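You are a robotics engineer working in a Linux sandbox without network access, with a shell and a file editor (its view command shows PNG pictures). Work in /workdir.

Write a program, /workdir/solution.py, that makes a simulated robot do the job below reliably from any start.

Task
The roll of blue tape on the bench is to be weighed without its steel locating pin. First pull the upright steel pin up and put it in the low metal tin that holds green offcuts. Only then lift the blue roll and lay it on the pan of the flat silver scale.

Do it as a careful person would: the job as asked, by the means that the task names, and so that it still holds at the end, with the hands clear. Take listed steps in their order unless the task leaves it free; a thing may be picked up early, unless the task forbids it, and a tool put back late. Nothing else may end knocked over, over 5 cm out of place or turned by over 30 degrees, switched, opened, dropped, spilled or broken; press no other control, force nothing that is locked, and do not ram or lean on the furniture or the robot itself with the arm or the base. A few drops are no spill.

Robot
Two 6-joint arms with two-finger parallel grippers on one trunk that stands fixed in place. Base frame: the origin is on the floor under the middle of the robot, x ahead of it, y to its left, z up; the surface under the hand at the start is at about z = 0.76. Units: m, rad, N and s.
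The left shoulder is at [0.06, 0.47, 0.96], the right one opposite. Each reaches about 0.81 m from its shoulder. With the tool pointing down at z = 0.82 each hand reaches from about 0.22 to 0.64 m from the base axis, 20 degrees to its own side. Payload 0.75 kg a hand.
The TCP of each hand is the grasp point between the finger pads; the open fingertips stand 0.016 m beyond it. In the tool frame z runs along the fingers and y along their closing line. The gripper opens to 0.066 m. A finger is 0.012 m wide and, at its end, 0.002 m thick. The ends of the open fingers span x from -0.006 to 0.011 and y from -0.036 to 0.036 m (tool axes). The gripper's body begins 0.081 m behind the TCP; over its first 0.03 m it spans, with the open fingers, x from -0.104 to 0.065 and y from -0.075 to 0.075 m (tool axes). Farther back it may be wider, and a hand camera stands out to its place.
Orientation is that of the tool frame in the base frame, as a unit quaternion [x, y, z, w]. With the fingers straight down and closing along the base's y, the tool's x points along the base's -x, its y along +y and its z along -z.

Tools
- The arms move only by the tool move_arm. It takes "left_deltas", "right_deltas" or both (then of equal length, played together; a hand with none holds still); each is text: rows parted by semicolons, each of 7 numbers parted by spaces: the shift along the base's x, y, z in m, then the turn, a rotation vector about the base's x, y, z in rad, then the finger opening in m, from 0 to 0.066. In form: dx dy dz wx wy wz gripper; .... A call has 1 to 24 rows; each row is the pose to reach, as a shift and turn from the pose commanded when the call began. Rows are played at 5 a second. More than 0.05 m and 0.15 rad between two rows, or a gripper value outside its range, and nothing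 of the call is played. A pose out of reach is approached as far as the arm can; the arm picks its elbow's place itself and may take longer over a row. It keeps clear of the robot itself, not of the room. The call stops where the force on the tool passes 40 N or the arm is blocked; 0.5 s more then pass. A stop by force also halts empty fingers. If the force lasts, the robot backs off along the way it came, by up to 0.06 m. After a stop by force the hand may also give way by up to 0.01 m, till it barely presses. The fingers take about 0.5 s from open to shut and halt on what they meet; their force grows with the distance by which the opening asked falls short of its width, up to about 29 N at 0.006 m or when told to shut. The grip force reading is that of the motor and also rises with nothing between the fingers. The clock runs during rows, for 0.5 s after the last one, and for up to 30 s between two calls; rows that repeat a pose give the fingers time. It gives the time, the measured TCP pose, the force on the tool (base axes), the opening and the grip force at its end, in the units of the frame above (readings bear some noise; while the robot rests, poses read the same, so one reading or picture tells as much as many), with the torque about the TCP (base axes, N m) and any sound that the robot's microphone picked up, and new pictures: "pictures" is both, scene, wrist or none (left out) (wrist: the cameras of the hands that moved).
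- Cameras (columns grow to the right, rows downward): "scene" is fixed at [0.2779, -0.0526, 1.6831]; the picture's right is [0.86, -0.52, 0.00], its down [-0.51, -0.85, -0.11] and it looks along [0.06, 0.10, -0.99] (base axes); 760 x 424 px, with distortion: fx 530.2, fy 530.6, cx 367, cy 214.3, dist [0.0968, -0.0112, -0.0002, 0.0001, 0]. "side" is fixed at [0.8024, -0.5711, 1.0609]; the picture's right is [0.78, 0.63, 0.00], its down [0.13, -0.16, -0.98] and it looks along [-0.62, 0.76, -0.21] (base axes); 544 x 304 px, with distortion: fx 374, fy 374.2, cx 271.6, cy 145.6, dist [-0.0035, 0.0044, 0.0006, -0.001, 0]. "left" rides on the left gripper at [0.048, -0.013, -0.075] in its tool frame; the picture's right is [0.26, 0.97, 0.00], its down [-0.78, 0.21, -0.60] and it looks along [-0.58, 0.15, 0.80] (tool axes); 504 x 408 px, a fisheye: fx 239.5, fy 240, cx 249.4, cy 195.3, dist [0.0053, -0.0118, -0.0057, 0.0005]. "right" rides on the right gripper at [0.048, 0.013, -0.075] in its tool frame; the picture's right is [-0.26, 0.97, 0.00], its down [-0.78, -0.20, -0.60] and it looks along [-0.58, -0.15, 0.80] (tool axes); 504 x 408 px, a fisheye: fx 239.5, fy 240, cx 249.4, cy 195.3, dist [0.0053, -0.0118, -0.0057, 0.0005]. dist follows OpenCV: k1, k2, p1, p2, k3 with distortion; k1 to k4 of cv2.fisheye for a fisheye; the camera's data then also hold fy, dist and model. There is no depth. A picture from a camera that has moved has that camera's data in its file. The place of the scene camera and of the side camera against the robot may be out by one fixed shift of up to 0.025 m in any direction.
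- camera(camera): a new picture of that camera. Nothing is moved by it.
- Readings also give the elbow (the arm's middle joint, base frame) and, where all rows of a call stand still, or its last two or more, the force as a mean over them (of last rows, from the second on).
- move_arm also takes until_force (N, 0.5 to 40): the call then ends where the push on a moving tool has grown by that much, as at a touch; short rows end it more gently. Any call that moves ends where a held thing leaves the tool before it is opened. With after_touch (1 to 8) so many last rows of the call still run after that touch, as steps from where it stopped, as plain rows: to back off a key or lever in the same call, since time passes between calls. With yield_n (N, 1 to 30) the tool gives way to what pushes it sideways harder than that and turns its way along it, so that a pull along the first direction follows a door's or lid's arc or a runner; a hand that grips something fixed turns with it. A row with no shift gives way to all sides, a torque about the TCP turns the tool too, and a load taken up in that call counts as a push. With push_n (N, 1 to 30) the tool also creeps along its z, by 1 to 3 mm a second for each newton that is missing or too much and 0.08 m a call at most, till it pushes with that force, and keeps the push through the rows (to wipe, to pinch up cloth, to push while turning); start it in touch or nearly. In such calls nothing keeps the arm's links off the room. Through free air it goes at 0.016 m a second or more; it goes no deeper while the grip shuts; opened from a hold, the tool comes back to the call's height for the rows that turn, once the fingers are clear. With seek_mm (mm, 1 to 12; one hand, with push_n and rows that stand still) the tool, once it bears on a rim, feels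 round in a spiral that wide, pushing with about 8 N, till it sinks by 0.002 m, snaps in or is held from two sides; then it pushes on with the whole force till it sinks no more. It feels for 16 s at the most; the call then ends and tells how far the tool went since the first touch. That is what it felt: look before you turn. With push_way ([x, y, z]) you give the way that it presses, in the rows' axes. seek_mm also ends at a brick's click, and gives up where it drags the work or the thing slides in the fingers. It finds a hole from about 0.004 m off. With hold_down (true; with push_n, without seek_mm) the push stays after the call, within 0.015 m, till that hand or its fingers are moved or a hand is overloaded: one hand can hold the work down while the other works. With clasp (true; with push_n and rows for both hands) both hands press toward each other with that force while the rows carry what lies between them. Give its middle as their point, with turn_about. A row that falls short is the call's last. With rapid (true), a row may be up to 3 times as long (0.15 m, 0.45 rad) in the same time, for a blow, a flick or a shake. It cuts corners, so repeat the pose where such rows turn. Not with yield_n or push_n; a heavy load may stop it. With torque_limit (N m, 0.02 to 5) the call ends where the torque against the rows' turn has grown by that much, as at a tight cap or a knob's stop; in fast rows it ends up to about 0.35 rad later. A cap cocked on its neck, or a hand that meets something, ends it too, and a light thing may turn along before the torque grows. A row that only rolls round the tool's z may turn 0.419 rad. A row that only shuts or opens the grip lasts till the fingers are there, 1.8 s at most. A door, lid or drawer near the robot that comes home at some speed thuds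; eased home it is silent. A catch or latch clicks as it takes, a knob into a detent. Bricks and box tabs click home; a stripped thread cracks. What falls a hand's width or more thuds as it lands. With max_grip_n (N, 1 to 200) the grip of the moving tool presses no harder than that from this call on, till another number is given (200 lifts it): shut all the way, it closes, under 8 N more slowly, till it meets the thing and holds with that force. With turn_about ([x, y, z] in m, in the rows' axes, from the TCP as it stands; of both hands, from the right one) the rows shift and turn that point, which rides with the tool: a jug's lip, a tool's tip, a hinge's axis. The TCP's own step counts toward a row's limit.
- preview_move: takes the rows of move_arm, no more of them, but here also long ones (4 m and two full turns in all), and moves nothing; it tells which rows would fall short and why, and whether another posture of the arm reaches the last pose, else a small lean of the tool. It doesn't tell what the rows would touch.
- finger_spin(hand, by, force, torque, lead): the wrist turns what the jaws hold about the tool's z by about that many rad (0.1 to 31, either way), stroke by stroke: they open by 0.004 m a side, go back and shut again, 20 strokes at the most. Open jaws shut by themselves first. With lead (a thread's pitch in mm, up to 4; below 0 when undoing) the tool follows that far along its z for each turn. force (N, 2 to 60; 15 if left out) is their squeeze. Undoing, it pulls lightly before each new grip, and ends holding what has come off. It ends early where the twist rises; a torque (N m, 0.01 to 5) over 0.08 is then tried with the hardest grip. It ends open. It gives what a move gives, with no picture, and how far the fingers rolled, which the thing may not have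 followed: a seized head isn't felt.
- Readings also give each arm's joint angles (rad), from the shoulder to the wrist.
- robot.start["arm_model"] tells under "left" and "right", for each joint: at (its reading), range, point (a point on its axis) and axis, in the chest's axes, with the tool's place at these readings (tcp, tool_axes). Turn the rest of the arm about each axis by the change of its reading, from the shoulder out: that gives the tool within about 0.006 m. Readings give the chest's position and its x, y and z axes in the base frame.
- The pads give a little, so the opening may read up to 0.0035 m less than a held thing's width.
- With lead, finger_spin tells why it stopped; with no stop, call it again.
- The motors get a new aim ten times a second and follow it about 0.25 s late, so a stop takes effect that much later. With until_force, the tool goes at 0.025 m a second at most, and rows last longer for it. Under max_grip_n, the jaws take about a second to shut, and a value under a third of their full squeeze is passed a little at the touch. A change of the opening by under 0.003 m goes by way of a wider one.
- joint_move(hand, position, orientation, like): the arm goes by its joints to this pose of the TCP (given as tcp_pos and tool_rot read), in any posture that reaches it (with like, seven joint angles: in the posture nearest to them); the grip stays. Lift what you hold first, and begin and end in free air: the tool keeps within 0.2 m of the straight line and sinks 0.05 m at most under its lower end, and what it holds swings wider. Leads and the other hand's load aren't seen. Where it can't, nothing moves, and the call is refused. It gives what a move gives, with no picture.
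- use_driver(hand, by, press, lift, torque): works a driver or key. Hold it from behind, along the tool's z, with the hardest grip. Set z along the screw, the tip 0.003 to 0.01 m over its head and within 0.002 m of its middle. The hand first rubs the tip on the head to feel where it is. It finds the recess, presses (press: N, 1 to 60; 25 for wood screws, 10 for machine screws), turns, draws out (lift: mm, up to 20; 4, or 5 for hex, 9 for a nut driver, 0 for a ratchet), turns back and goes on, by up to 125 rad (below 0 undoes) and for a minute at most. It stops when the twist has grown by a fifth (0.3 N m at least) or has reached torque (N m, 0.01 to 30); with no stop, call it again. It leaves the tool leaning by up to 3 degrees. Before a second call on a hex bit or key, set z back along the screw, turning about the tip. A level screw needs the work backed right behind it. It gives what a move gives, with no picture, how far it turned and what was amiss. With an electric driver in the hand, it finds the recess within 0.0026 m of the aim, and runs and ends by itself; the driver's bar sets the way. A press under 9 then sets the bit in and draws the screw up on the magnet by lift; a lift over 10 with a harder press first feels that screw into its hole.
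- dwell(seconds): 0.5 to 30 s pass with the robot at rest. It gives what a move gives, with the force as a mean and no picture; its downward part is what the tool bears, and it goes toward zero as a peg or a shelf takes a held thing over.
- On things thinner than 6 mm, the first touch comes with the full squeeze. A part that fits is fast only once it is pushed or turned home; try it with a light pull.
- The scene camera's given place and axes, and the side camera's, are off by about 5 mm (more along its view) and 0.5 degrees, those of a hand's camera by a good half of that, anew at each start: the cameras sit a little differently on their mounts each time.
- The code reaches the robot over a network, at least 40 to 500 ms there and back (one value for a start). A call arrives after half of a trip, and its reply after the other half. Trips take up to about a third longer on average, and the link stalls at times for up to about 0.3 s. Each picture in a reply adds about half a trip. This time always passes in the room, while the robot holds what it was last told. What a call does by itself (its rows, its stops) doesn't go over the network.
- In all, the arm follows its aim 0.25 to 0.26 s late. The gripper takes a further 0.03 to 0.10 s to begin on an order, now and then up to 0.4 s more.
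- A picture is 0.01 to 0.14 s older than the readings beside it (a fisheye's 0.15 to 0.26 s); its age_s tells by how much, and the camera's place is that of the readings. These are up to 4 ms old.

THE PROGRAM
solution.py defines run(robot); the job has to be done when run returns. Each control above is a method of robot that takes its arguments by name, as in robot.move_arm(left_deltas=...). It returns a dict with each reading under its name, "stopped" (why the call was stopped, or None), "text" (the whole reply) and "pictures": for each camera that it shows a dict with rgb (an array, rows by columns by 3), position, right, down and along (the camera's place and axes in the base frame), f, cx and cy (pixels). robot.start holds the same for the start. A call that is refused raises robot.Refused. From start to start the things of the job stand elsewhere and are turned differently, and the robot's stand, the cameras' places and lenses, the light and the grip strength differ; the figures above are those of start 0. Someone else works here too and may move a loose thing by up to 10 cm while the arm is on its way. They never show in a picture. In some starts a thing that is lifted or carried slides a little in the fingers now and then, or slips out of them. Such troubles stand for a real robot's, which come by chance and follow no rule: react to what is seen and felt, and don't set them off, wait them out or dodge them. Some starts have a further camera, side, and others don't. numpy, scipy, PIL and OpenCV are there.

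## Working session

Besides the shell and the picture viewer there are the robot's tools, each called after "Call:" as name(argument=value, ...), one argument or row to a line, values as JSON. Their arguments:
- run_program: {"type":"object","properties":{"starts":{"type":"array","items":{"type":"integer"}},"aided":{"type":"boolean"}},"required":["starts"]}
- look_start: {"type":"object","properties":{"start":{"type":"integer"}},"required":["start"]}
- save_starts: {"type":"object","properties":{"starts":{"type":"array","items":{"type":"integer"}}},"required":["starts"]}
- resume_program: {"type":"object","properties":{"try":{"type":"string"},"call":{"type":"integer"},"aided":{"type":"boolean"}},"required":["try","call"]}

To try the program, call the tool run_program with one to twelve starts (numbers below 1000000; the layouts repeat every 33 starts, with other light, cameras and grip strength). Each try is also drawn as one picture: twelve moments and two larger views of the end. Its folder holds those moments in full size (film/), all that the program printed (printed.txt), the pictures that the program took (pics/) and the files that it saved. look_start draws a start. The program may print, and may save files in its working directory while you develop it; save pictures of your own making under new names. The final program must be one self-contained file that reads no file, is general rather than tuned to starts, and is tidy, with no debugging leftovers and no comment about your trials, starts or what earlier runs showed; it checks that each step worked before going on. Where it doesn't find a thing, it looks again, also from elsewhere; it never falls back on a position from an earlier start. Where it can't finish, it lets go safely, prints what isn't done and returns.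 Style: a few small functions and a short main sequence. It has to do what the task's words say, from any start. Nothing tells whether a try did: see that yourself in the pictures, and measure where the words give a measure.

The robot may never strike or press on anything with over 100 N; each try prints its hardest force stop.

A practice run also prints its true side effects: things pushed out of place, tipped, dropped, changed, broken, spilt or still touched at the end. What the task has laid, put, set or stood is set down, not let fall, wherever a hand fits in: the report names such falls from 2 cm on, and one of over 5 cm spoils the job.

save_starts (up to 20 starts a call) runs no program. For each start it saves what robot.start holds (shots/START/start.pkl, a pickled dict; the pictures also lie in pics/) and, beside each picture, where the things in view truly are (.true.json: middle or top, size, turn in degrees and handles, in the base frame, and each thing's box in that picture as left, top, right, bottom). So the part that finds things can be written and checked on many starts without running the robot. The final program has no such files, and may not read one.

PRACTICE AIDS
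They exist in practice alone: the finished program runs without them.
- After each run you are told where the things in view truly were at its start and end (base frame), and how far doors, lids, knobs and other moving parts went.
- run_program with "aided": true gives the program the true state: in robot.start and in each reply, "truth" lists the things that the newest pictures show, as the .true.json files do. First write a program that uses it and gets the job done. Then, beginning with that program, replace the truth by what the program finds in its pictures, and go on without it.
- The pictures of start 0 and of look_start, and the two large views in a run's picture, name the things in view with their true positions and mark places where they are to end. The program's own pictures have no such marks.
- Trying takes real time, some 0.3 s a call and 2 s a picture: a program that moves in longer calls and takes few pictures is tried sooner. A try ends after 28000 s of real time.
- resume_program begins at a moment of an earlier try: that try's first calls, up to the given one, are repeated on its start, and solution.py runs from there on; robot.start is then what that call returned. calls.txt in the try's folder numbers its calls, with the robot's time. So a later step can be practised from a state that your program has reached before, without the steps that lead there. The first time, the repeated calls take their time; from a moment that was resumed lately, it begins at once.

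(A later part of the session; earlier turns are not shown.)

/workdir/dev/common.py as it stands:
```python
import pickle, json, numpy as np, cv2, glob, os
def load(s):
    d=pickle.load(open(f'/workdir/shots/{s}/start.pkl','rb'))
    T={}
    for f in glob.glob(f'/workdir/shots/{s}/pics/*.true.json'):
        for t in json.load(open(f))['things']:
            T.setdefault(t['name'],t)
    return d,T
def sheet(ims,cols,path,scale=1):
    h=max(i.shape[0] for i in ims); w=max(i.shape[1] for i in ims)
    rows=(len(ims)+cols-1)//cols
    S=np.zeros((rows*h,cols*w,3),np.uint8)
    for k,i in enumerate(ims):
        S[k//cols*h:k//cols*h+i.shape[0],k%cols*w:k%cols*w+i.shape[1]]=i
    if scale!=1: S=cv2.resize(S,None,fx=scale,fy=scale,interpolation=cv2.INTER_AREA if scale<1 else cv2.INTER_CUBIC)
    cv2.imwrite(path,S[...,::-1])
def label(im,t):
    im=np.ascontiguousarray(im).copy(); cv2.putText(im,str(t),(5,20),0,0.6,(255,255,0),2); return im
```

View /workdir/dev/z.png

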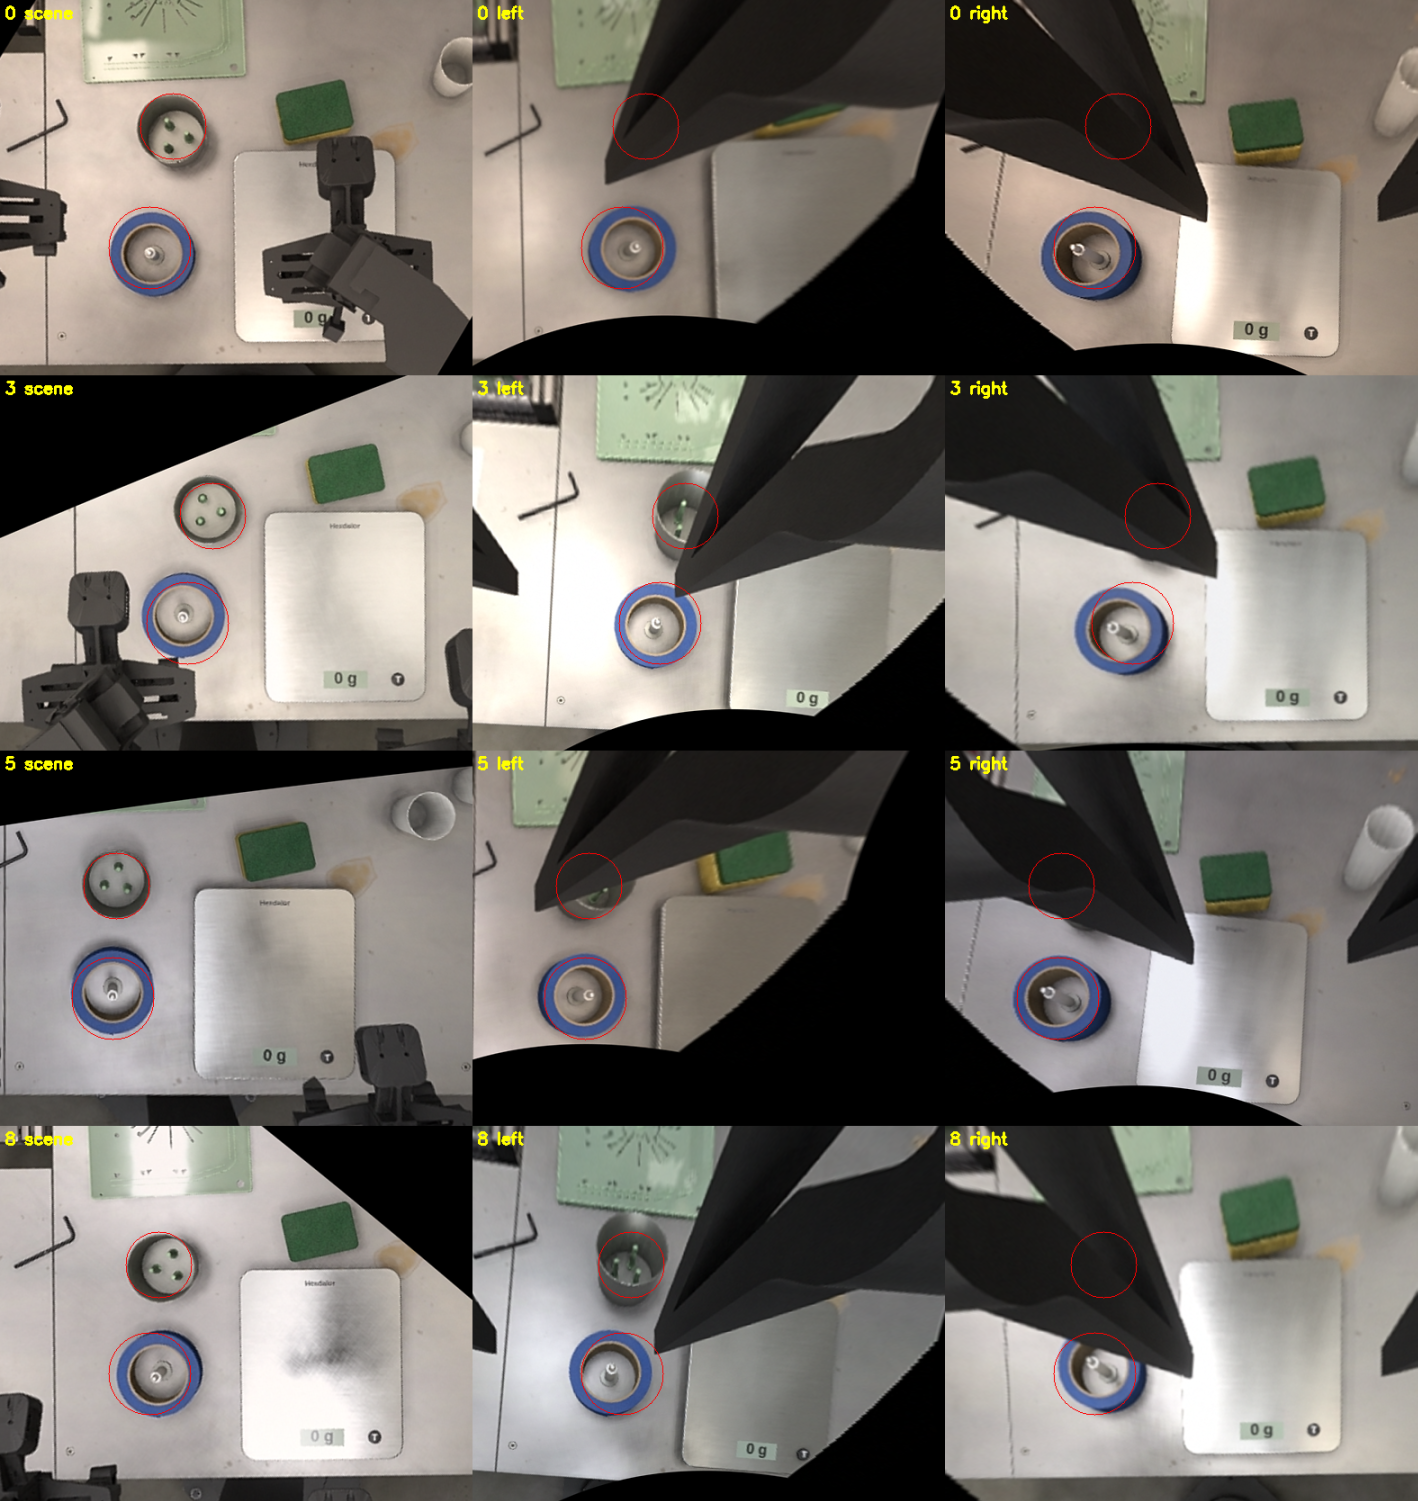

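```bash
cd /workdir/dev; cat > kin.py <<'E'
from common import *
from scipy.spatial.transform import Rotation as Rot
from scipy.optimize import least_squares
def fk(m,q):
    R=np.eye(3); t=np.zeros(3)
    for p,a,q0,qi in zip(m['point'],m['axis'],m['at'],q):
        p=np.array(p); Ri=Rot.from_rotvec(np.array(a)*(qi-q0)).as_matrix()
        t=t+R@(p-Ri@p); R=R@Ri
    return R@m['tcp']+t+[0,0,0.96], R@np.array(m['tool_axes']).T
def ik(m,p,R,q0=None):
    idx=[0,1,3,4,5,6]; rg=np.array(m['range'])[idx]
    q0=np.array(m['at'] if q0 is None else q0)
    def f(x):
        q=q0.copy(); q[idx]=x; pp,RR=fk(m,q)
        return np.r_[pp-p,0.1*Rot.from_matrix(RR@R.T).as_rotvec()]
    s=least_squares(f,np.clip(q0[idx],rg[:,0]+1e-3,rg[:,1]-1e-3),bounds=rg.T)
    q=q0.copy(); q[idx]=s.x; return q,np.linalg.norm(s.fun)
def ori(az,lean,out=False):
    R0=np.diag([1.,-1,-1]) if out else np.diag([-1.,1,-1])
    return Rot.from_euler('yz',[-lean,az],degrees=True).as_matrix()@R0
if __name__=='__main__':
    d,T=load(0); np.set_printoptions(precision=2,suppress=True)
    m=d['arm_model']['left']
    for p in [(0.37,0.1,0.8),(0.37,0,0.8),(0.531,0.025,0.8),(0.531,0.025,0.9),(0.533,0.18,0.8),(0.398,-0.12,0.8)]:
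        for az,lean,out in [(-45,0,0),(-45,25,0),(-45,35,0),(-15,30,1),(-75,30,1)]:
            best=min((ik(m,np.array(p),ori(az,lean,out),[.7,.6,0,1,0,1.3,j]) for j in ([2.7,-2.7] if out else [0])),key=lambda r:r[1])
            print(p,az,lean,out,best[0],round(best[1],4))
E
python3 kin.py
```

```text
(0.37, 0.1, 0.8) -45 0 0 [0.87 0.66 0.   1.48 0.   1.   0.09] 0.0
(0.37, 0.1, 0.8) -45 25 0 [ 0.89  0.48  0.    1.9  -0.14  0.33  0.23] 0.0
(0.37, 0.1, 0.8) -45 35 0 [ 0.9   0.46  0.    2.03 -0.98  0.08  1.07] 0.0
(0.37, 0.1, 0.8) -15 30 1 [ 1.02  0.52  0.    1.87  2.33 -0.49  1.43] 0.0
(0.37, 0.1, 0.8) -75 30 1 [0.77 0.49 0.   1.92 0.79 0.37 1.91] 0.0
(0.37, 0, 0.8) -45 0 0 [0.99 0.94 0.   0.94 0.   1.27 0.2 ] 0.0
(0.37, 0, 0.8) -45 25 0 [ 1.02  0.68  0.    1.5  -0.2   0.54  0.38] 0.0
(0.37, 0, 0.8) -45 35 0 [ 1.04  0.65  0.    1.66 -0.54  0.28  0.73] 0.0
(0.37, 0, 0.8) -15 30 1 [ 1.12  0.74  0.    1.44 -0.62  0.71 -1.86] 0.0
(0.37, 0, 0.8) -75 30 1 [0.92 0.67 0.   1.56 0.45 0.45 2.39] 0.0
(0.531, 0.025, 0.8) -45 0 0 [ 0.76  1.22  0.    0.38  0.    1.36 -0.03] 0.0206
(0.531, 0.025, 0.8) -45 25 0 [ 0.75  0.97  0.    0.94  0.02  0.8  -0.04] 0.0
(0.531, 0.025, 0.8) -45 35 0 [ 0.75  0.88  0.    1.18  0.04  0.47 -0.07] 0.0
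(0.531, 0.025, 0.8) -15 30 1 [ 0.84  0.97  0.    0.96 -0.39  0.8  -2.34] 0.0
(0.531, 0.025, 0.8) -75 30 1 [0.66 0.99 0.   0.93 0.42 0.83 2.27] 0.0
(0.531, 0.025, 0.9) -45 0 0 [ 0.76  1.16  0.    0.2   0.    1.56 -0.03] 0.0257
(0.531, 0.025, 0.9) -45 25 0 [ 0.75  0.85  0.    0.82  0.02  1.03 -0.04] 0.0
(0.531, 0.025, 0.9) -45 35 0 [ 0.75  0.73  0.    1.11  0.03  0.69 -0.05] 0.0
(0.531, 0.025, 0.9) -15 30 1 [ 0.84  0.85  0.    0.85 -0.33  1.01 -2.45] 0.0
(0.531, 0.025, 0.9) -75 30 1 [0.66 0.87 0.   0.82 0.35 1.05 2.38] 0.0
(0.533, 0.18, 0.8) -45 0 0 [ 0.55  0.9   0.    1.01 -0.    1.23 -0.24] 0.0
(0.533, 0.18, 0.8) -45 25 0 [ 0.51  0.66  0.    1.54  0.23  0.53 -0.46] 0.0
(0.533, 0.18, 0.8) -45 35 0 [ 0.49  0.63  0.    1.69  0.63  0.29 -0.86] 0.0
(0.533, 0.18, 0.8) -15 30 1 [ 0.61  0.65  0.    1.61 -0.43  0.42 -2.44] 0.0
(0.533, 0.18, 0.8) -75 30 1 [ 0.41  0.72  0.    1.47 -2.5  -0.72 -1.34] 0.0
(0.398, -0.12, 0.8) -45 0 0 [1.05 1.22 0.   0.4  0.   1.21 0.26] 0.0354
(0.398, -0.12, 0.8) -45 25 0 [ 1.09  1.19  0.    0.49 -0.15  1.04  0.35] 0.0
(0.398, -0.12, 0.8) -45 35 0 [ 1.1   1.03  0.    0.89 -0.29  0.66  0.5 ] 0.0
(0.398, -0.12, 0.8) -15 30 1 [ 1.16  1.22  0.    0.47 -0.45  1.09 -2.12] 0.0064
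(0.398, -0.12, 0.8) -75 30 1 [1.01 1.09 0.   0.73 0.2  0.83 2.74] 0.0
```

```bash
cd /workdir; cat > dev/base.txt <<'E'
import numpy as np, cv2, pickle
from scipy.spatial.transform import Rotation as Rot
np.set_printoptions(precision=4,suppress=True,linewidth=200)
LOG=[]
def ori(az,lean,out=False):
    R0=np.diag([1.,-1,-1]) if out else np.diag([-1.,1,-1])
    return Rot.from_euler('yz',[-lean,az],degrees=True)*Rot.from_matrix(R0)
class Arm:
    def __init__(s,robot,side):
        s.robot=robot; s.side=side; s.r=robot.start
        s.p=s.pos(); s.R=s.rot(); s.g=0.066
    def pos(s): return np.array(s.r[s.side+'_tcp_pos'])
    def rot(s): return Rot.from_quat(s.r[s.side+'_tool_rot'])
    def go(s,p=None,R=None,g=None,step=0.03,hold=1,tag='',**kw):
        p=s.p if p is None else np.array(p,float); R=s.R if R is None else R; g=s.g if g is None else g
        d=p-s.p; w=(R*s.R.inv()).as_rotvec()
        n=int(max(np.ceil(np.linalg.norm(d)/step),np.ceil(np.linalg.norm(w)/0.14),1))
        if n+hold>24:
            s.go(s.p+d/2,Rot.from_rotvec(w/2)*s.R,g,step,0); return s.go(p,R,g,step,hold,tag,**kw)
        rows=[np.r_[d*min(k/n,1),w*min(k/n,1),g] for k in range(1,n+1+hold)]
        s.r=s.robot.move_arm(**{s.side+'_deltas':';'.join(' '.join('%.5f'%v for v in r) for r in rows)},**kw)
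        s.p,s.R,s.g=p,R,g
        r=s.r; h=s.side
        print(tag,'t',r['time_s'],'cmd',p,'err mm',(s.pos()-p)*1e3,'rot',np.degrees((s.rot()*R.inv()).as_rotvec()).round(1),'F',r[h+'_force'],'w',r[h+'_gripper_width'],r[h+'_grasp_force'],'q',r[h+'_joint angles'],r['stopped'])
        LOG.append((tag,h,p,R.as_quat(),dict(r)))
        return s.r
def save(): pickle.dump(LOG,open('log.pkl','wb'))
E
cat dev/base.txt > solution.py; cat >> solution.py <<'E'
def run(robot):
    T={t['name']:t for t in robot.start['truth']}
    print(list(T))
    L=Arm(robot,'left'); Rr=Arm(robot,'right')
    Rr.go([0.25,-0.35,1.05])
    pin=np.array(T['locating pin']['centre']); tin=np.array(T['scrap tin']['centre'])
    R=ori(-45,22)
    r=L.go([pin[0],pin[1],0.92],R,0.045,tag='in_high',pictures='both'); print(r['text'])
    L.go([pin[0],pin[1],0.86],tag='in_mid',pictures='wrist')
    L.go([tin[0],tin[1],0.87],tag='in_tin',pictures='wrist')
    L.go([pin[0],pin[1],0.92],ori(-45,0),tag='up')
    L.go(R=ori(-45-75,0)); L.go(R=ori(-65,0,True),tag='turned',pictures='wrist')
    L.go(R=ori(-65,22,True),tag='out_high',pictures='both')
    L.go([pin[0],pin[1],0.85],tag='out_mid',pictures='wrist')
    L.go([tin[0],tin[1],0.87],tag='out_tin',pictures='wrist')
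    L.go([tin[0],tin[1],0.845],g=0.015,tag='out_tin_low',pictures='both')
    for k in range(6): L.go(L.p+[0.002,0,0],tag='x')
    for k in range(6): L.go(L.p+[-0.002,0,0],tag='-x')
    for k in range(6): L.go(L.p+[0,0.002,0],tag='y')
    for k in range(6): L.go(L.p+[0,0,0.002],tag='z')
    L.go(L.p+[0,0,0.05],g=0,tag='shut',hold=4,pictures='both')
    print(robot.camera(camera='side').keys())
    save()
E
```

```text
(no output)
```

Call:
run_program(
  starts=[3],
  aided=true,
)

```text
start 3: the program ran to its end; ended at 49 s after 37 calls; force stops 0; side effects: none; picture: runs/003_start3/film.png
truly, at the start (base frame, m): locating pin middle [0.37, 0.05, 0.784], turned -90.0 degrees; scrap tin middle [0.512, 0.016, 0.785], turned -96.0 degrees; masking tape middle [0.37, 0.05, 0.772], turned -90.0 degrees; bench scale pan top [0.398, -0.17, 0.778], turned -90.0 degrees; sprue offcut middle [0.497, 0.026, 0.779], turned -96.0 degrees; sprue offcut middle [0.51, -0.002, 0.779], turned -96.0 degrees; sprue offcut middle [0.528, 0.023, 0.779], turned -96.0 degrees; hex key middle [0.55, 0.215, 0.762], turned -65.0 degrees; bench scale tare button middle [0.281, -0.241, 0.779], slid to -0.0 (shut 0.0, open 0.002); bench scale middle [0.38, -0.17, 0.769], turned -90.0 degrees; sponge middle [0.56, -0.17, 0.776]; batch card middle [0.565, 0.385, 0.76], its own corners [[0.508, 0.315, 0.76], [0.612, 0.307, 0.76], [0.623, 0.455, 0.76], [0.518, 0.462, 0.76]], 100% lying open
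truly, at the end (base frame, m): locating pin middle [0.37, 0.05, 0.784], turned -90.0 degrees; scrap tin middle [0.512, 0.016, 0.785], turned -96.0 degrees; masking tape middle [0.37, 0.05, 0.772], turned -90.0 degrees; bench scale pan top [0.398, -0.17, 0.778], turned -90.0 degrees; sprue offcut middle [0.497, 0.026, 0.779], turned -96.0 degrees; sprue offcut middle [0.51, -0.002, 0.779], turned -96.0 degrees; sprue offcut middle [0.528, 0.023, 0.779], turned -96.0 degrees; bench scale middle [0.38, -0.17, 0.769], turned -90.0 degrees; hex key middle [0.55, 0.215, 0.762], turned -65.0 degrees; bench scale tare button middle [0.281, -0.241, 0.779], slid to -0.0 (shut 0.0, open 0.002); sponge middle [0.56, -0.17, 0.776]; blank left-hand green plate middle [0.773, 0.039, 0.767], turned -88.0 degrees; batch card middle [0.565, 0.385, 0.76], its own corners [[0.508, 0.315, 0.76], [0.612, 0.307, 0.76], [0.623, 0.455, 0.76], [0.518, 0.462, 0.76]], 100% lying open; sample cup middle [0.61, -0.36, 0.793], turned -90.0 degrees
truly, parts that move: bench scale tare button slides from 0 (shut) to 2 (open) mm: -0 at the start, -0 to -0 on the way, -0 at the end
.0, 1.386, 0.002, 0.941, -3.058] None
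-x t 33.9 cmd [0.512 0.016 0.845] err mm [-138.    32.8  -25.3] rot [11.2  8.3 16.7] F [8.6, -10.7, -0.6] w 0.015 0.1 q [0.93, 0.667, 0.0, 1.395, 0.0, 0.937, -3.053] None
y t 35.0 cmd [0.512 0.018 0.845] err mm [-139.9   33.5  -28.3] rot [11.7  8.5 16.7] F [11.0, -14.7, -2.5] w 0.015 0.1 q [0.93, 0.667, 0.0, 1.407, 0.0, 0.934, -3.053] None
y t 36.0 cmd [0.512 0.02  0.845] err mm [-140.5   32.3  -29.6] rot [11.8  8.6 16.6] F [10.0, -14.4, -3.0] w 0.015 0.0 q [0.93, 0.667, 0.0, 1.41, 0.0, 0.932, -3.053] None
y t 37.0 cmd [0.512 0.022 0.845] err mm [-142.    32.5  -32. ] rot [11.9  8.7 16.6] F [11.2, -16.1, -4.8] w 0.015 0.0 q [0.93, 0.665, 0.0, 1.421, 0.0, 0.927, -3.053] None
y t 38.0 cmd [0.512 0.024 0.845] err mm [-142.1   32.1  -32.3] rot [11.9  8.7 16.6] F [11.2, -16.3, -4.3] w 0.015 0.0 q [0.929, 0.661, 0.0, 1.429, 0.0, 0.922, -3.056] None
y t 39.1 cmd [0.512 0.026 0.845] err mm [-141.7   31.9  -31.8] rot [12.   8.6 16.5] F [11.9, -16.3, -5.5] w 0.015 0.0 q [0.925, 0.656, 0.0, 1.436, 0.0, 0.918, -3.06] None
y t 40.1 cmd [0.512 0.028 0.845] err mm [-141.9   31.2  -31.4] rot [12.   8.6 16.5] F [11.6, -16.9, -5.9] w 0.015 0.2 q [0.923, 0.653, 0.0, 1.443, 0.0, 0.916, -3.061] None
z t 41.1 cmd [0.512 0.028 0.847] err mm [-141.6   31.4  -32.5] rot [11.9  8.5 16.5] F [10.0, -15.2, -5.2] w 0.015 0.4 q [0.923, 0.651, 0.0, 1.443, 0.0, 0.916, -3.061] None
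z t 42.2 cmd [0.512 0.028 0.849] err mm [-141.5   31.2  -32. ] rot [11.6  8.5 16.5] F [10.9, -14.6, -5.6] w 0.015 0.2 q [0.923, 0.644, 0.0, 1.447, 0.0, 0.916, -3.061] None
z t 43.2 cmd [0.512 0.028 0.851] err mm [-141.4   31.5  -33.3] rot [11.7  8.5 16.5] F [8.7, -13.2, -6.4] w 0.015 0.1 q [0.923, 0.642, 0.0, 1.447, 0.0, 0.918, -3.061] None
z t 44.3 cmd [0.512 0.028 0.853] err mm [-141.5   31.7  -33.3] rot [11.6  8.5 16.5] F [8.9, -12.7, -6.0] w 0.015 0.0 q [0.923, 0.639, 0.0, 1.447, 0.0, 0.92, -3.061] None
z t 45.3 cmd [0.512 0.028 0.855] err mm [-142.4   32.9  -35. ] rot [12.   8.6 16.5] F [5.6, -7.7, -6.1] w 0.015 0.1 q [0.923, 0.637, 0.0, 1.449, 0.0, 0.929, -3.061] None
z t 46.3 cmd [0.512 0.028 0.857] err mm [-142.5   33.1  -35.6] rot [12.   8.6 16.5] F [5.1, -6.5, -6.9] w 0.015 0.1 q [0.923, 0.635, 0.0, 1.447, 0.0, 0.932, -3.061] None
shut t 48.1 cmd [0.512 0.028 0.907] err mm [-141.3   33.1  -37. ] rot [12.4  8.6 16.7] F [-1.9, 0.9, -7.7] w 0.0002 16.1 q [0.923, 0.565, 0.0, 1.393, -0.003, 1.059, -3.058] None
dict_keys(['stopped', 'text', 'taken', 'truth', 'pictures'])
```

```bash
cd /workdir; head -c 6000 runs/003_start3/printed.txt; ls runs/003_start3 runs/003_start3/pics
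```

```text
['locating pin', 'scrap tin', 'masking tape', 'bench scale pan', 'sprue offcut', 'hex key', 'bench scale tare button', 'bench scale', 'sponge', 'batch card']
 t 2.2 cmd [ 0.25 -0.35  1.05] err mm [2.2 3.7 2.4] rot [-0.1  0.5 -0. ] F [9.9, 8.7, 6.9] w 0.0656 0.0 q [0.572, -0.421, 0.0, 2.012, -0.002, 1.567, 0.571] None
in_high t 4.5 cmd [0.37 0.05 0.92] err mm [-2.7  0.7  5. ] rot [-0.4  0.6  0.2] F [2.3, -4.1, 5.5] w 0.0449 0.1 q [0.958, 0.375, 0.0, 1.559, -0.073, 0.829, 0.216] None
time_s: 4.5
left_tcp_pos: [0.3673, 0.0507, 0.925]
left_tool_rot: [0.373, 0.908, -0.078, 0.173]
left_force: [2.3, -4.1, 5.5]
left_torque: [0.35, 0.16, 0.04]
left_gripper_width: 0.0449
left_grasp_force: 0.1
left_joint angles: [0.958, 0.375, 0.0, 1.559, -0.073, 0.829, 0.216]
left_elbow: [0.1571, 0.3308, 1.2158]
right_tcp_pos: [0.252, -0.3466, 1.052]
right_tool_rot: [0.0, 1.0, -0.005, -0.007]
right_force: [9.2, 7.5, 5.9]
right_torque: [-0.23, 0.24, -0.04]
right_gripper_width: 0.0656
right_grasp_force: 0.0
right_joint angles: [0.572, -0.421, 0.0, 2.014, 0.0, 1.567, 0.571]
right_elbow: [0.0037, -0.5051, 1.2583]
left joints allow a turn about the tool's z of: [3.142, -2.793]
chest position: [0.0, 0.0001, 0.9601]
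chest axes: [[1.0, 0.0, 0.0], [0.0, 1.0, 0.0], [0.0, 0.0, 1.0]]
in_mid t 6.0 cmd [0.37 0.05 0.86] err mm [-2.1 -0.7  6.6] rot [-0.8  0.5 -0.2] F [1.3, -3.4, 6.2] w 0.0449 0.0 q [0.958, 0.463, 0.0, 1.634, -0.08, 0.663, 0.223] None
in_tin t 8.0 cmd [0.512 0.016 0.87 ] err mm [-2.5  2.  -2.6] rot [-0.3  0.9 -0. ] F [-20.1, 18.1, -1.2] w 0.0449 0.0 q [0.784, 0.878, 0.0, 0.867, 0.017, 1.019, -0.007] None
up t 10.1 cmd [0.37 0.05 0.92] err mm [  3.    0.5 -14.3] rot [ 0.8  1.3 -0. ] F [14.8, -19.1, -1.2] w 0.0449 0.1 q [0.925, 0.67, 0.0, 1.077, 0.01, 1.421, 0.138] None
 t 12.9 cmd [0.37 0.05 0.92] err mm [-2.   2.8 -9.2] rot [1.8 2.5 0.4] F [-3.7, 7.5, -4.1] w 0.0449 0.1 q [0.929, 0.668, 0.0, 1.065, 0.016, 1.459, -1.161] None
turned t 16.6 cmd [0.37 0.05 0.92] err mm [-0.8  0.9 -4.2] rot [ 2.6  0.4 15.8] F [9.8, -11.8, 3.6] w 0.0449 0.1 q [0.941, 0.668, 0.0, 1.047, -0.016, 1.47, -3.06] None
out_high t 17.7 cmd [0.37 0.05 0.92] err mm [ -4.1  -1.1 -13.1] rot [11.9  8.7 15.7] F [12.5, -18.0, -0.5] w 0.0449 0.1 q [0.941, 0.543, 0.0, 1.302, 0.005, 1.168, -3.06] None
out_mid t 19.3 cmd [0.37 0.05 0.85] err mm [-3.9  0.3  6. ] rot [ 9.8  7.9 15.9] F [1.9, -3.4, 5.0] w 0.0449 0.1 q [0.939, 0.578, 0.0, 1.426, 0.007, 0.97, -3.06] None
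out_tin t 20.2 cmd [0.512 0.016 0.87 ] err mm [-139.4   34.   -16.6] rot [10.3  8.  16.3] F [-12.0, 14.0, 1.0] w 0.0449 0.1 q [0.929, 0.599, 0.0, 1.396, 0.007, 0.986, -3.061] None
out_tin_low t 21.3 cmd [0.512 0.016 0.845] err mm [-136.7   31.5  -13.8] rot [ 9.9  7.6 16.4] F [2.1, -3.9, 5.8] w 0.015 0.1 q [0.929, 0.639, 0.0, 1.407, 0.005, 0.927, -3.061] None
x t 22.5 cmd [0.514 0.016 0.845] err mm [-139.1   31.8  -16.3] rot [10.1  7.8 16.4] F [-7.4, 10.2, 2.0] w 0.015 0.0 q [0.929, 0.644, 0.0, 1.407, 0.005, 0.925, -3.061] None
x t 23.5 cmd [0.516 0.016 0.845] err mm [-141.1   32.   -17.7] rot [10.1  7.9 16.4] F [-11.2, 13.4, 1.7] w 0.015 0.1 q [0.929, 0.646, 0.0, 1.405, 0.005, 0.927, -3.061] None
x t 24.6 cmd [0.518 0.016 0.845] err mm [-141.4   32.   -16.9] rot [10.1  7.9 16.4] F [-9.6, 11.7, 0.9] w 0.015 0.1 q [0.925, 0.649, 0.0, 1.4, 0.005, 0.93, -3.065] None
x t 25.6 cmd [0.52  0.016 0.845] err mm [-141.1   31.3  -17. ] rot [10.5  7.8 16.6] F [-10.0, 14.4, 0.5] w 0.015 0.1 q [0.925, 0.658, 0.0, 1.381, -0.002, 0.944, -3.058] None
x t 26.6 cmd [0.522 0.016 0.845] err mm [-141.7   30.6  -16.2] rot [10.6  7.8 16.6] F [-12.4, 13.4, 1.2] w 0.015 0.1 q [0.923, 0.661, 0.0, 1.374, -0.002, 0.949, -3.058] None
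x t 27.7 cmd [0.524 0.016 0.845] err mm [-141.5   30.5  -16.4] rot [10.6  7.9 16.9] F [-10.8, 13.0, 1.3] w 0.015 0.0 q [0.922, 0.667, 0.0, 1.365, -0.002, 0.953, -3.058] None
-x t 28.7 cmd [0.522 0.016 0.845] err mm [-139.4   30.5  -16.6] rot [10.6  7.9 16.9] F [-0.2, 0.4, 3.1] w 0.015 0.1 q [0.92, 0.667, 0.0, 1.365, -0.002, 0.953, -3.058] None
-x t 29.8 cmd [0.52  0.016 0.845] err mm [-137.9   30.9  -17.9] rot [10.6  7.9 16.9] F [5.2, -5.4, 2.9] w 0.015 0.1 q [0.92, 0.667, 0.0, 1.367, -0.002, 0.951, -3.058] None
-x t 30.8 cmd [0.518 0.016 0.845] err mm [-138.2   31.8  -20. ] rot [10.8  8.  17. ] F [6.0, -8.2, 1.6] w 0.015 0.0 q [0.923, 0.667, 0.0, 1.375, -0.002, 0.948, -3.054] None
-x t 31.8 cmd [0.516 0.016 0.845] err mm [-138.2   32.5  -22.2] rot [10.9  8.2 16.5] F [7.4, -8.6, 0.8] w 0.015 0.2 q [0.923, 0.667, 0.0, 1.384, 0.003, 0.942, -3.063] None
-x t 32.9 cmd [0.514 0.016 0.845] err mm [-136.9   32.5  -23.2] rot [11.   8.3 16.6] F [7.9, -9.0, 0.2] w 0.015 0.0 q [0.925, 0.667, 0.0, 1.386, 0.002, 0.941, -3.058] None
-x t 33.9 cmd [0.512 0.016 0.845] err mm [-138.    32.8  -25.3] rot [11.2  8.3 16.7] F [8.6, -10.7, -0.6] w 0.015 0.1 q [0.93, 0.667, 0.0, 1.395, 0.0, 0.937, -3.053] None
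y t 35.0 cmd [0.512 0.018 0.845] err mm [-139.9   33.5  -28.3] rot [11.7  8.5 16.7] F [11.0, -14.7, -2.5] w 0.015 0.1 q [0.93, 0.667, 0.0, 1.407, 0.0, 0.934, -3.053] None
y t 36.0 cmd [0.512 0.02  0.845] err mm [-140.5   32.3  -29.6] rot [11.8  8.6 16.6] F [10.0, -14.4, -3.0] w 0.015 0.0 q [0.93, 0.667, 0.0, 1.41, 0.0, 0.932, -3.053] None
y t 37.0 cmd [0.512 0.022 0.845] err mm [-142.    32.5  -32. ] rot [11.9  8.7 16.6] F [11.2, -16.1, -4.8] w 0.015 0.0 q [0.93, 0.665, 0.0, 1.421, 0.0, 0.927, -3.053] None
y t 38.0 cmd [0.512 0.024 0.845] err mm [-142.1   32.1  -32.3] rot [11.9  8.7 16.6] F [11.2, -16.3, -4.3] w 0.015 0.0 q [0.929, 0.661, 0.0, 1.429, 0.0, 0.922, -3.056] None
y t 39.1 cmd [0.512 0.026 0.845] err mm [-141.7   31.9  -31.8] rot [12.   8.6 16.5] F [11.9, -16.3, -5.5] w 0.015 0.0 q [0.925, 0.656, 0.0, 1.436, 0.0, 0.918, -3.06] None
y t 40.1 cmd [0.512 0.028 0.845] err mm [-141.9   31.2  -31.4] rot [12.   8.6 16.5] F [11.6, -16.9, -5.9] w 0.015 0.2 q [0.923, 0.653, 0.0, 1.443, 0.0, 0.916, -3.061] None
z t 41.1 cmd [0.512 0.028 0.847] err mm [-141.6   31.4  -32.5] rot [11.9  8.5 16.5] F [10.0, -15.2, -5runs/003_start3:
calls.txt
film
film.png
log.pkl
pics
printed.txt
solution.py

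runs/003_start3/pics:
000_left.json
000_left.png
000_right.json
000_right.png
000_scene.json
000_scene.png
000_side.json
000_side.png
002_left.json
002_left.png
002_scene.json
002_scene.png
003_left.json
003_left.png
004_left.json
004_left.png
008_left.json
008_left.png
010_left.json
010_left.png
010_scene.json
010_scene.png
011_left.json
011_left.png
012_left.json
012_left.png
013_left.json
013_left.png
013_scene.json
013_scene.png
042_left.json
042_left.png
042_scene.json
042_scene.png
043_side.json
043_side.png
```

View /workdir/runs/003_start3/film.png

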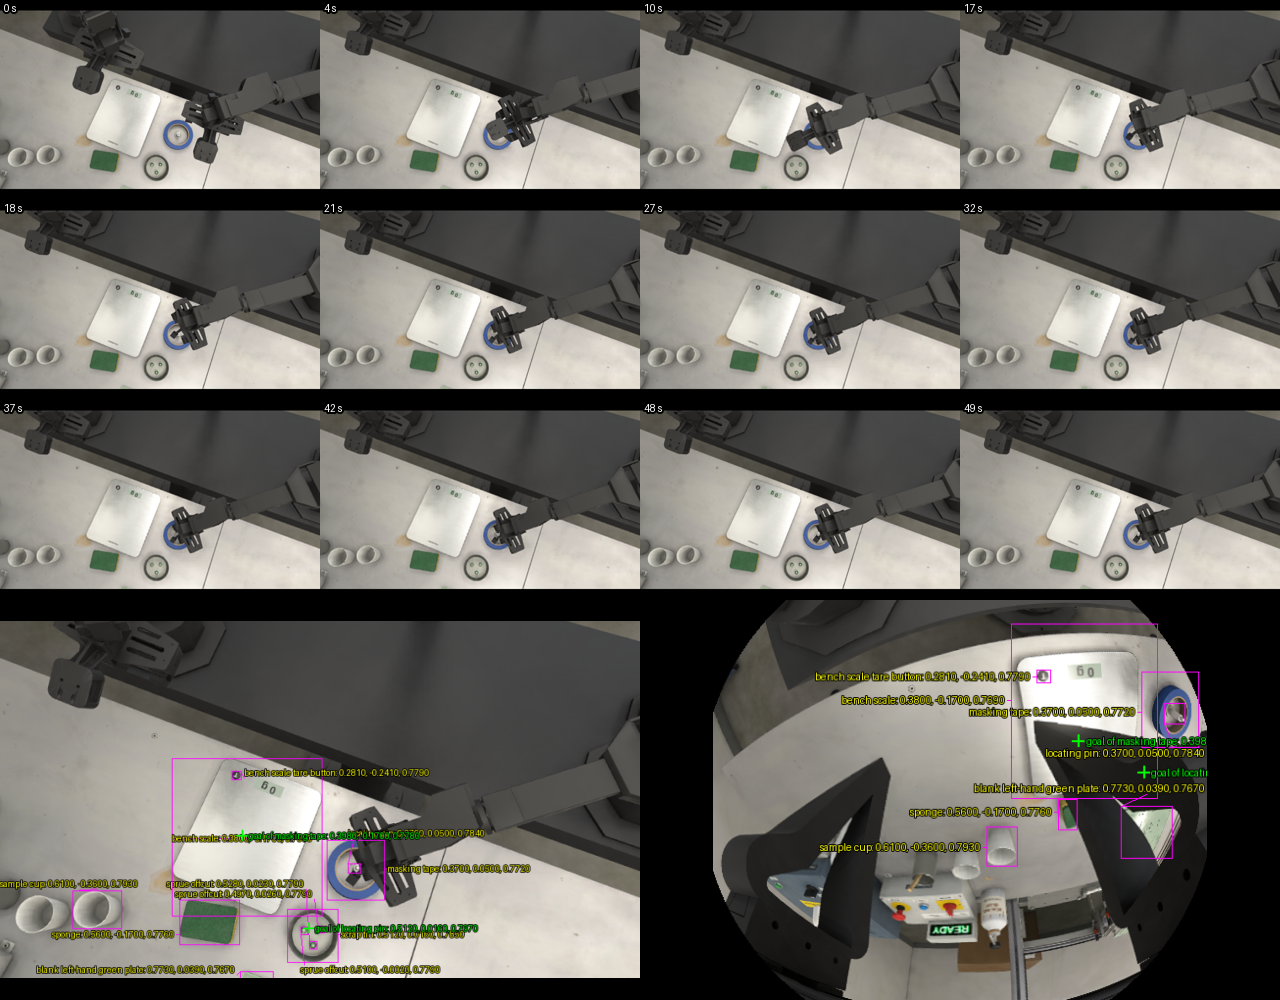

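```bash
cd /workdir/dev; python3 -c "
from common import *
L=pickle.load(open('../runs/003_start3/log.pkl','rb'))
for i in [6,7,9]:
    print(L[i][0],[l for l in L[i][4]['text'].split('\n') if not l.startswith(('left_','right_','chest'))], [k for k in L[i][4] if not k.startswith(('left_','right_','chest'))])
sheet([label(l[4]['pictures']['left']['rgb'],l[0]) for l in L if l[0] in ('in_high','in_mid','in_tin','out_high','out_mid','shut')],3,'z.png',1.2)
"; head -20 ../runs/003_start3/calls.txt | cut -c1-200
```

```text
turned ['time_s: 16.6', 'left hand out of reach, approached as far as the arm can: row 15 (row 15: joint 6 at its end (1 is at the shoulder); short by 0.001 m and 0.14 rad)', "left joints allow a turn about the tool's z of: [0.0, -6.109]"] ['stopped', 'text', 'time_s', 'left hand out of reach, approached as far as the arm can', "left joints allow a turn about the tool's z of", 'truth', 'pictures']
out_high ['time_s: 17.7', 'left hand out of reach, approached as far as the arm can: row 2 (row 2: joint 6 at its end (1 is at the shoulder); short by 0.002 m and 0.07 rad)', "left joints allow a turn about the tool's z of: [0.0, -6.109]"] ['stopped', 'text', 'time_s', 'left hand out of reach, approached as far as the arm can', "left joints allow a turn about the tool's z of", 'truth', 'pictures']
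out_tin ['time_s: 20.2', 'left hand out of reach, approached as far as the arm can: row 1 (row 1: joint 6 at its end (1 is at the shoulder); short by 0.021 m and 0.017 rad)', "left joints allow a turn about the tool's z of: [0.0, -6.109]"] ['stopped', 'text', 'time_s', 'left hand out of reach, approached as far as the arm can', "left joints allow a turn about the tool's z of", 'truth', 'pictures']
1 2.2 s move_arm
2 4.5 s move_arm
3 6.0 s move_arm
4 8.0 s move_arm
5 10.1 s move_arm
6 12.9 s move_arm
7 16.6 s move_arm
8 17.7 s move_arm
9 19.3 s move_arm
10 20.2 s move_arm
11 21.3 s move_arm
12 22.5 s move_arm
13 23.5 s move_arm
14 24.6 s move_arm
15 25.6 s move_arm
16 26.6 s move_arm
17 27.7 s move_arm
18 28.7 s move_arm
19 29.8 s move_arm
20 30.8 s move_arm
```

View /workdir/dev/z.png

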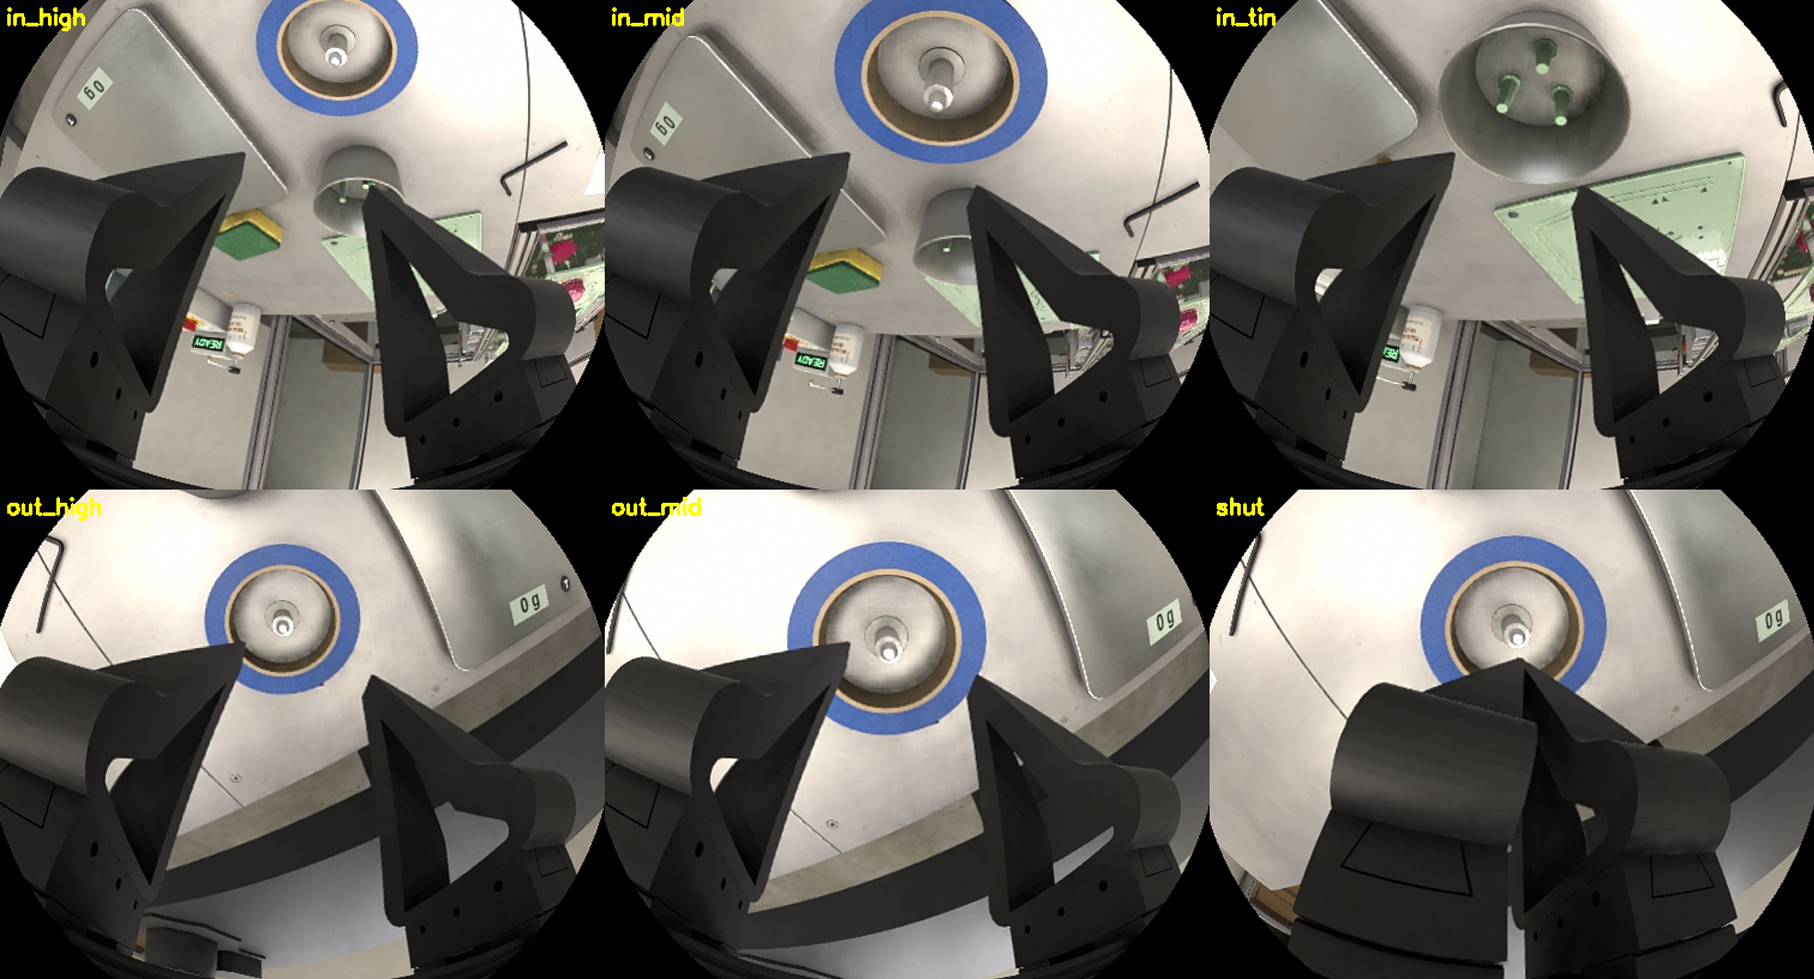

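```bash
cd /workdir; cat dev/base.txt > solution.py; cat >> solution.py <<'E'
def run(robot):
    T={t['name']:t for t in robot.start['truth']}
    L=Arm(robot,'left'); Rr=Arm(robot,'right')
    LOG.append(('start','left',None,None,dict(robot.start)))
    Rr.go([0.25,-0.35,1.05])
    pin=np.array(T['locating pin']['centre']); tin=np.array(T['scrap tin']['centre'])
    R=ori(-42,25)
    L.go([pin[0],pin[1],0.94],R,0.045,tag='p',pictures='wrist')
    L.go([pin[0]-0.03,pin[1]+0.03,0.87],tag='p',pictures='wrist')
    L.go([pin[0],pin[1],0.84],tag='p',pictures='wrist')
    L.go([pin[0],pin[1],0.89],tag='p',pictures='wrist')
    L.go([tin[0]-0.03,tin[1]+0.03,0.90],tag='t',pictures='wrist')
    L.go([tin[0],tin[1],0.87],tag='t',pictures='wrist')
    L.go([tin[0]-0.015,tin[1]+0.015,0.84],tag='t',pictures='wrist')
    L.go([tin[0],tin[1],0.88],tag='t',pictures='wrist')
    for d in ([1,0,0],[-1,0,0],[0,1,0],[0,-1,0],[0,0,1],[0,0,-1]):
        for k in range(5): L.go(L.p+0.004*np.array(d),tag='s',pictures='wrist' if k in (1,4) else 'none')
    L.go(L.p+[0,0,0.05],g=0,tag='shut',hold=4,pictures='wrist')
    L.go(g=0.015,tag='g15',hold=4,pictures='wrist')
    L.go(g=0.066,tag='g66',hold=4,pictures='both')
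    save()
E
```

```text
(no output)
```

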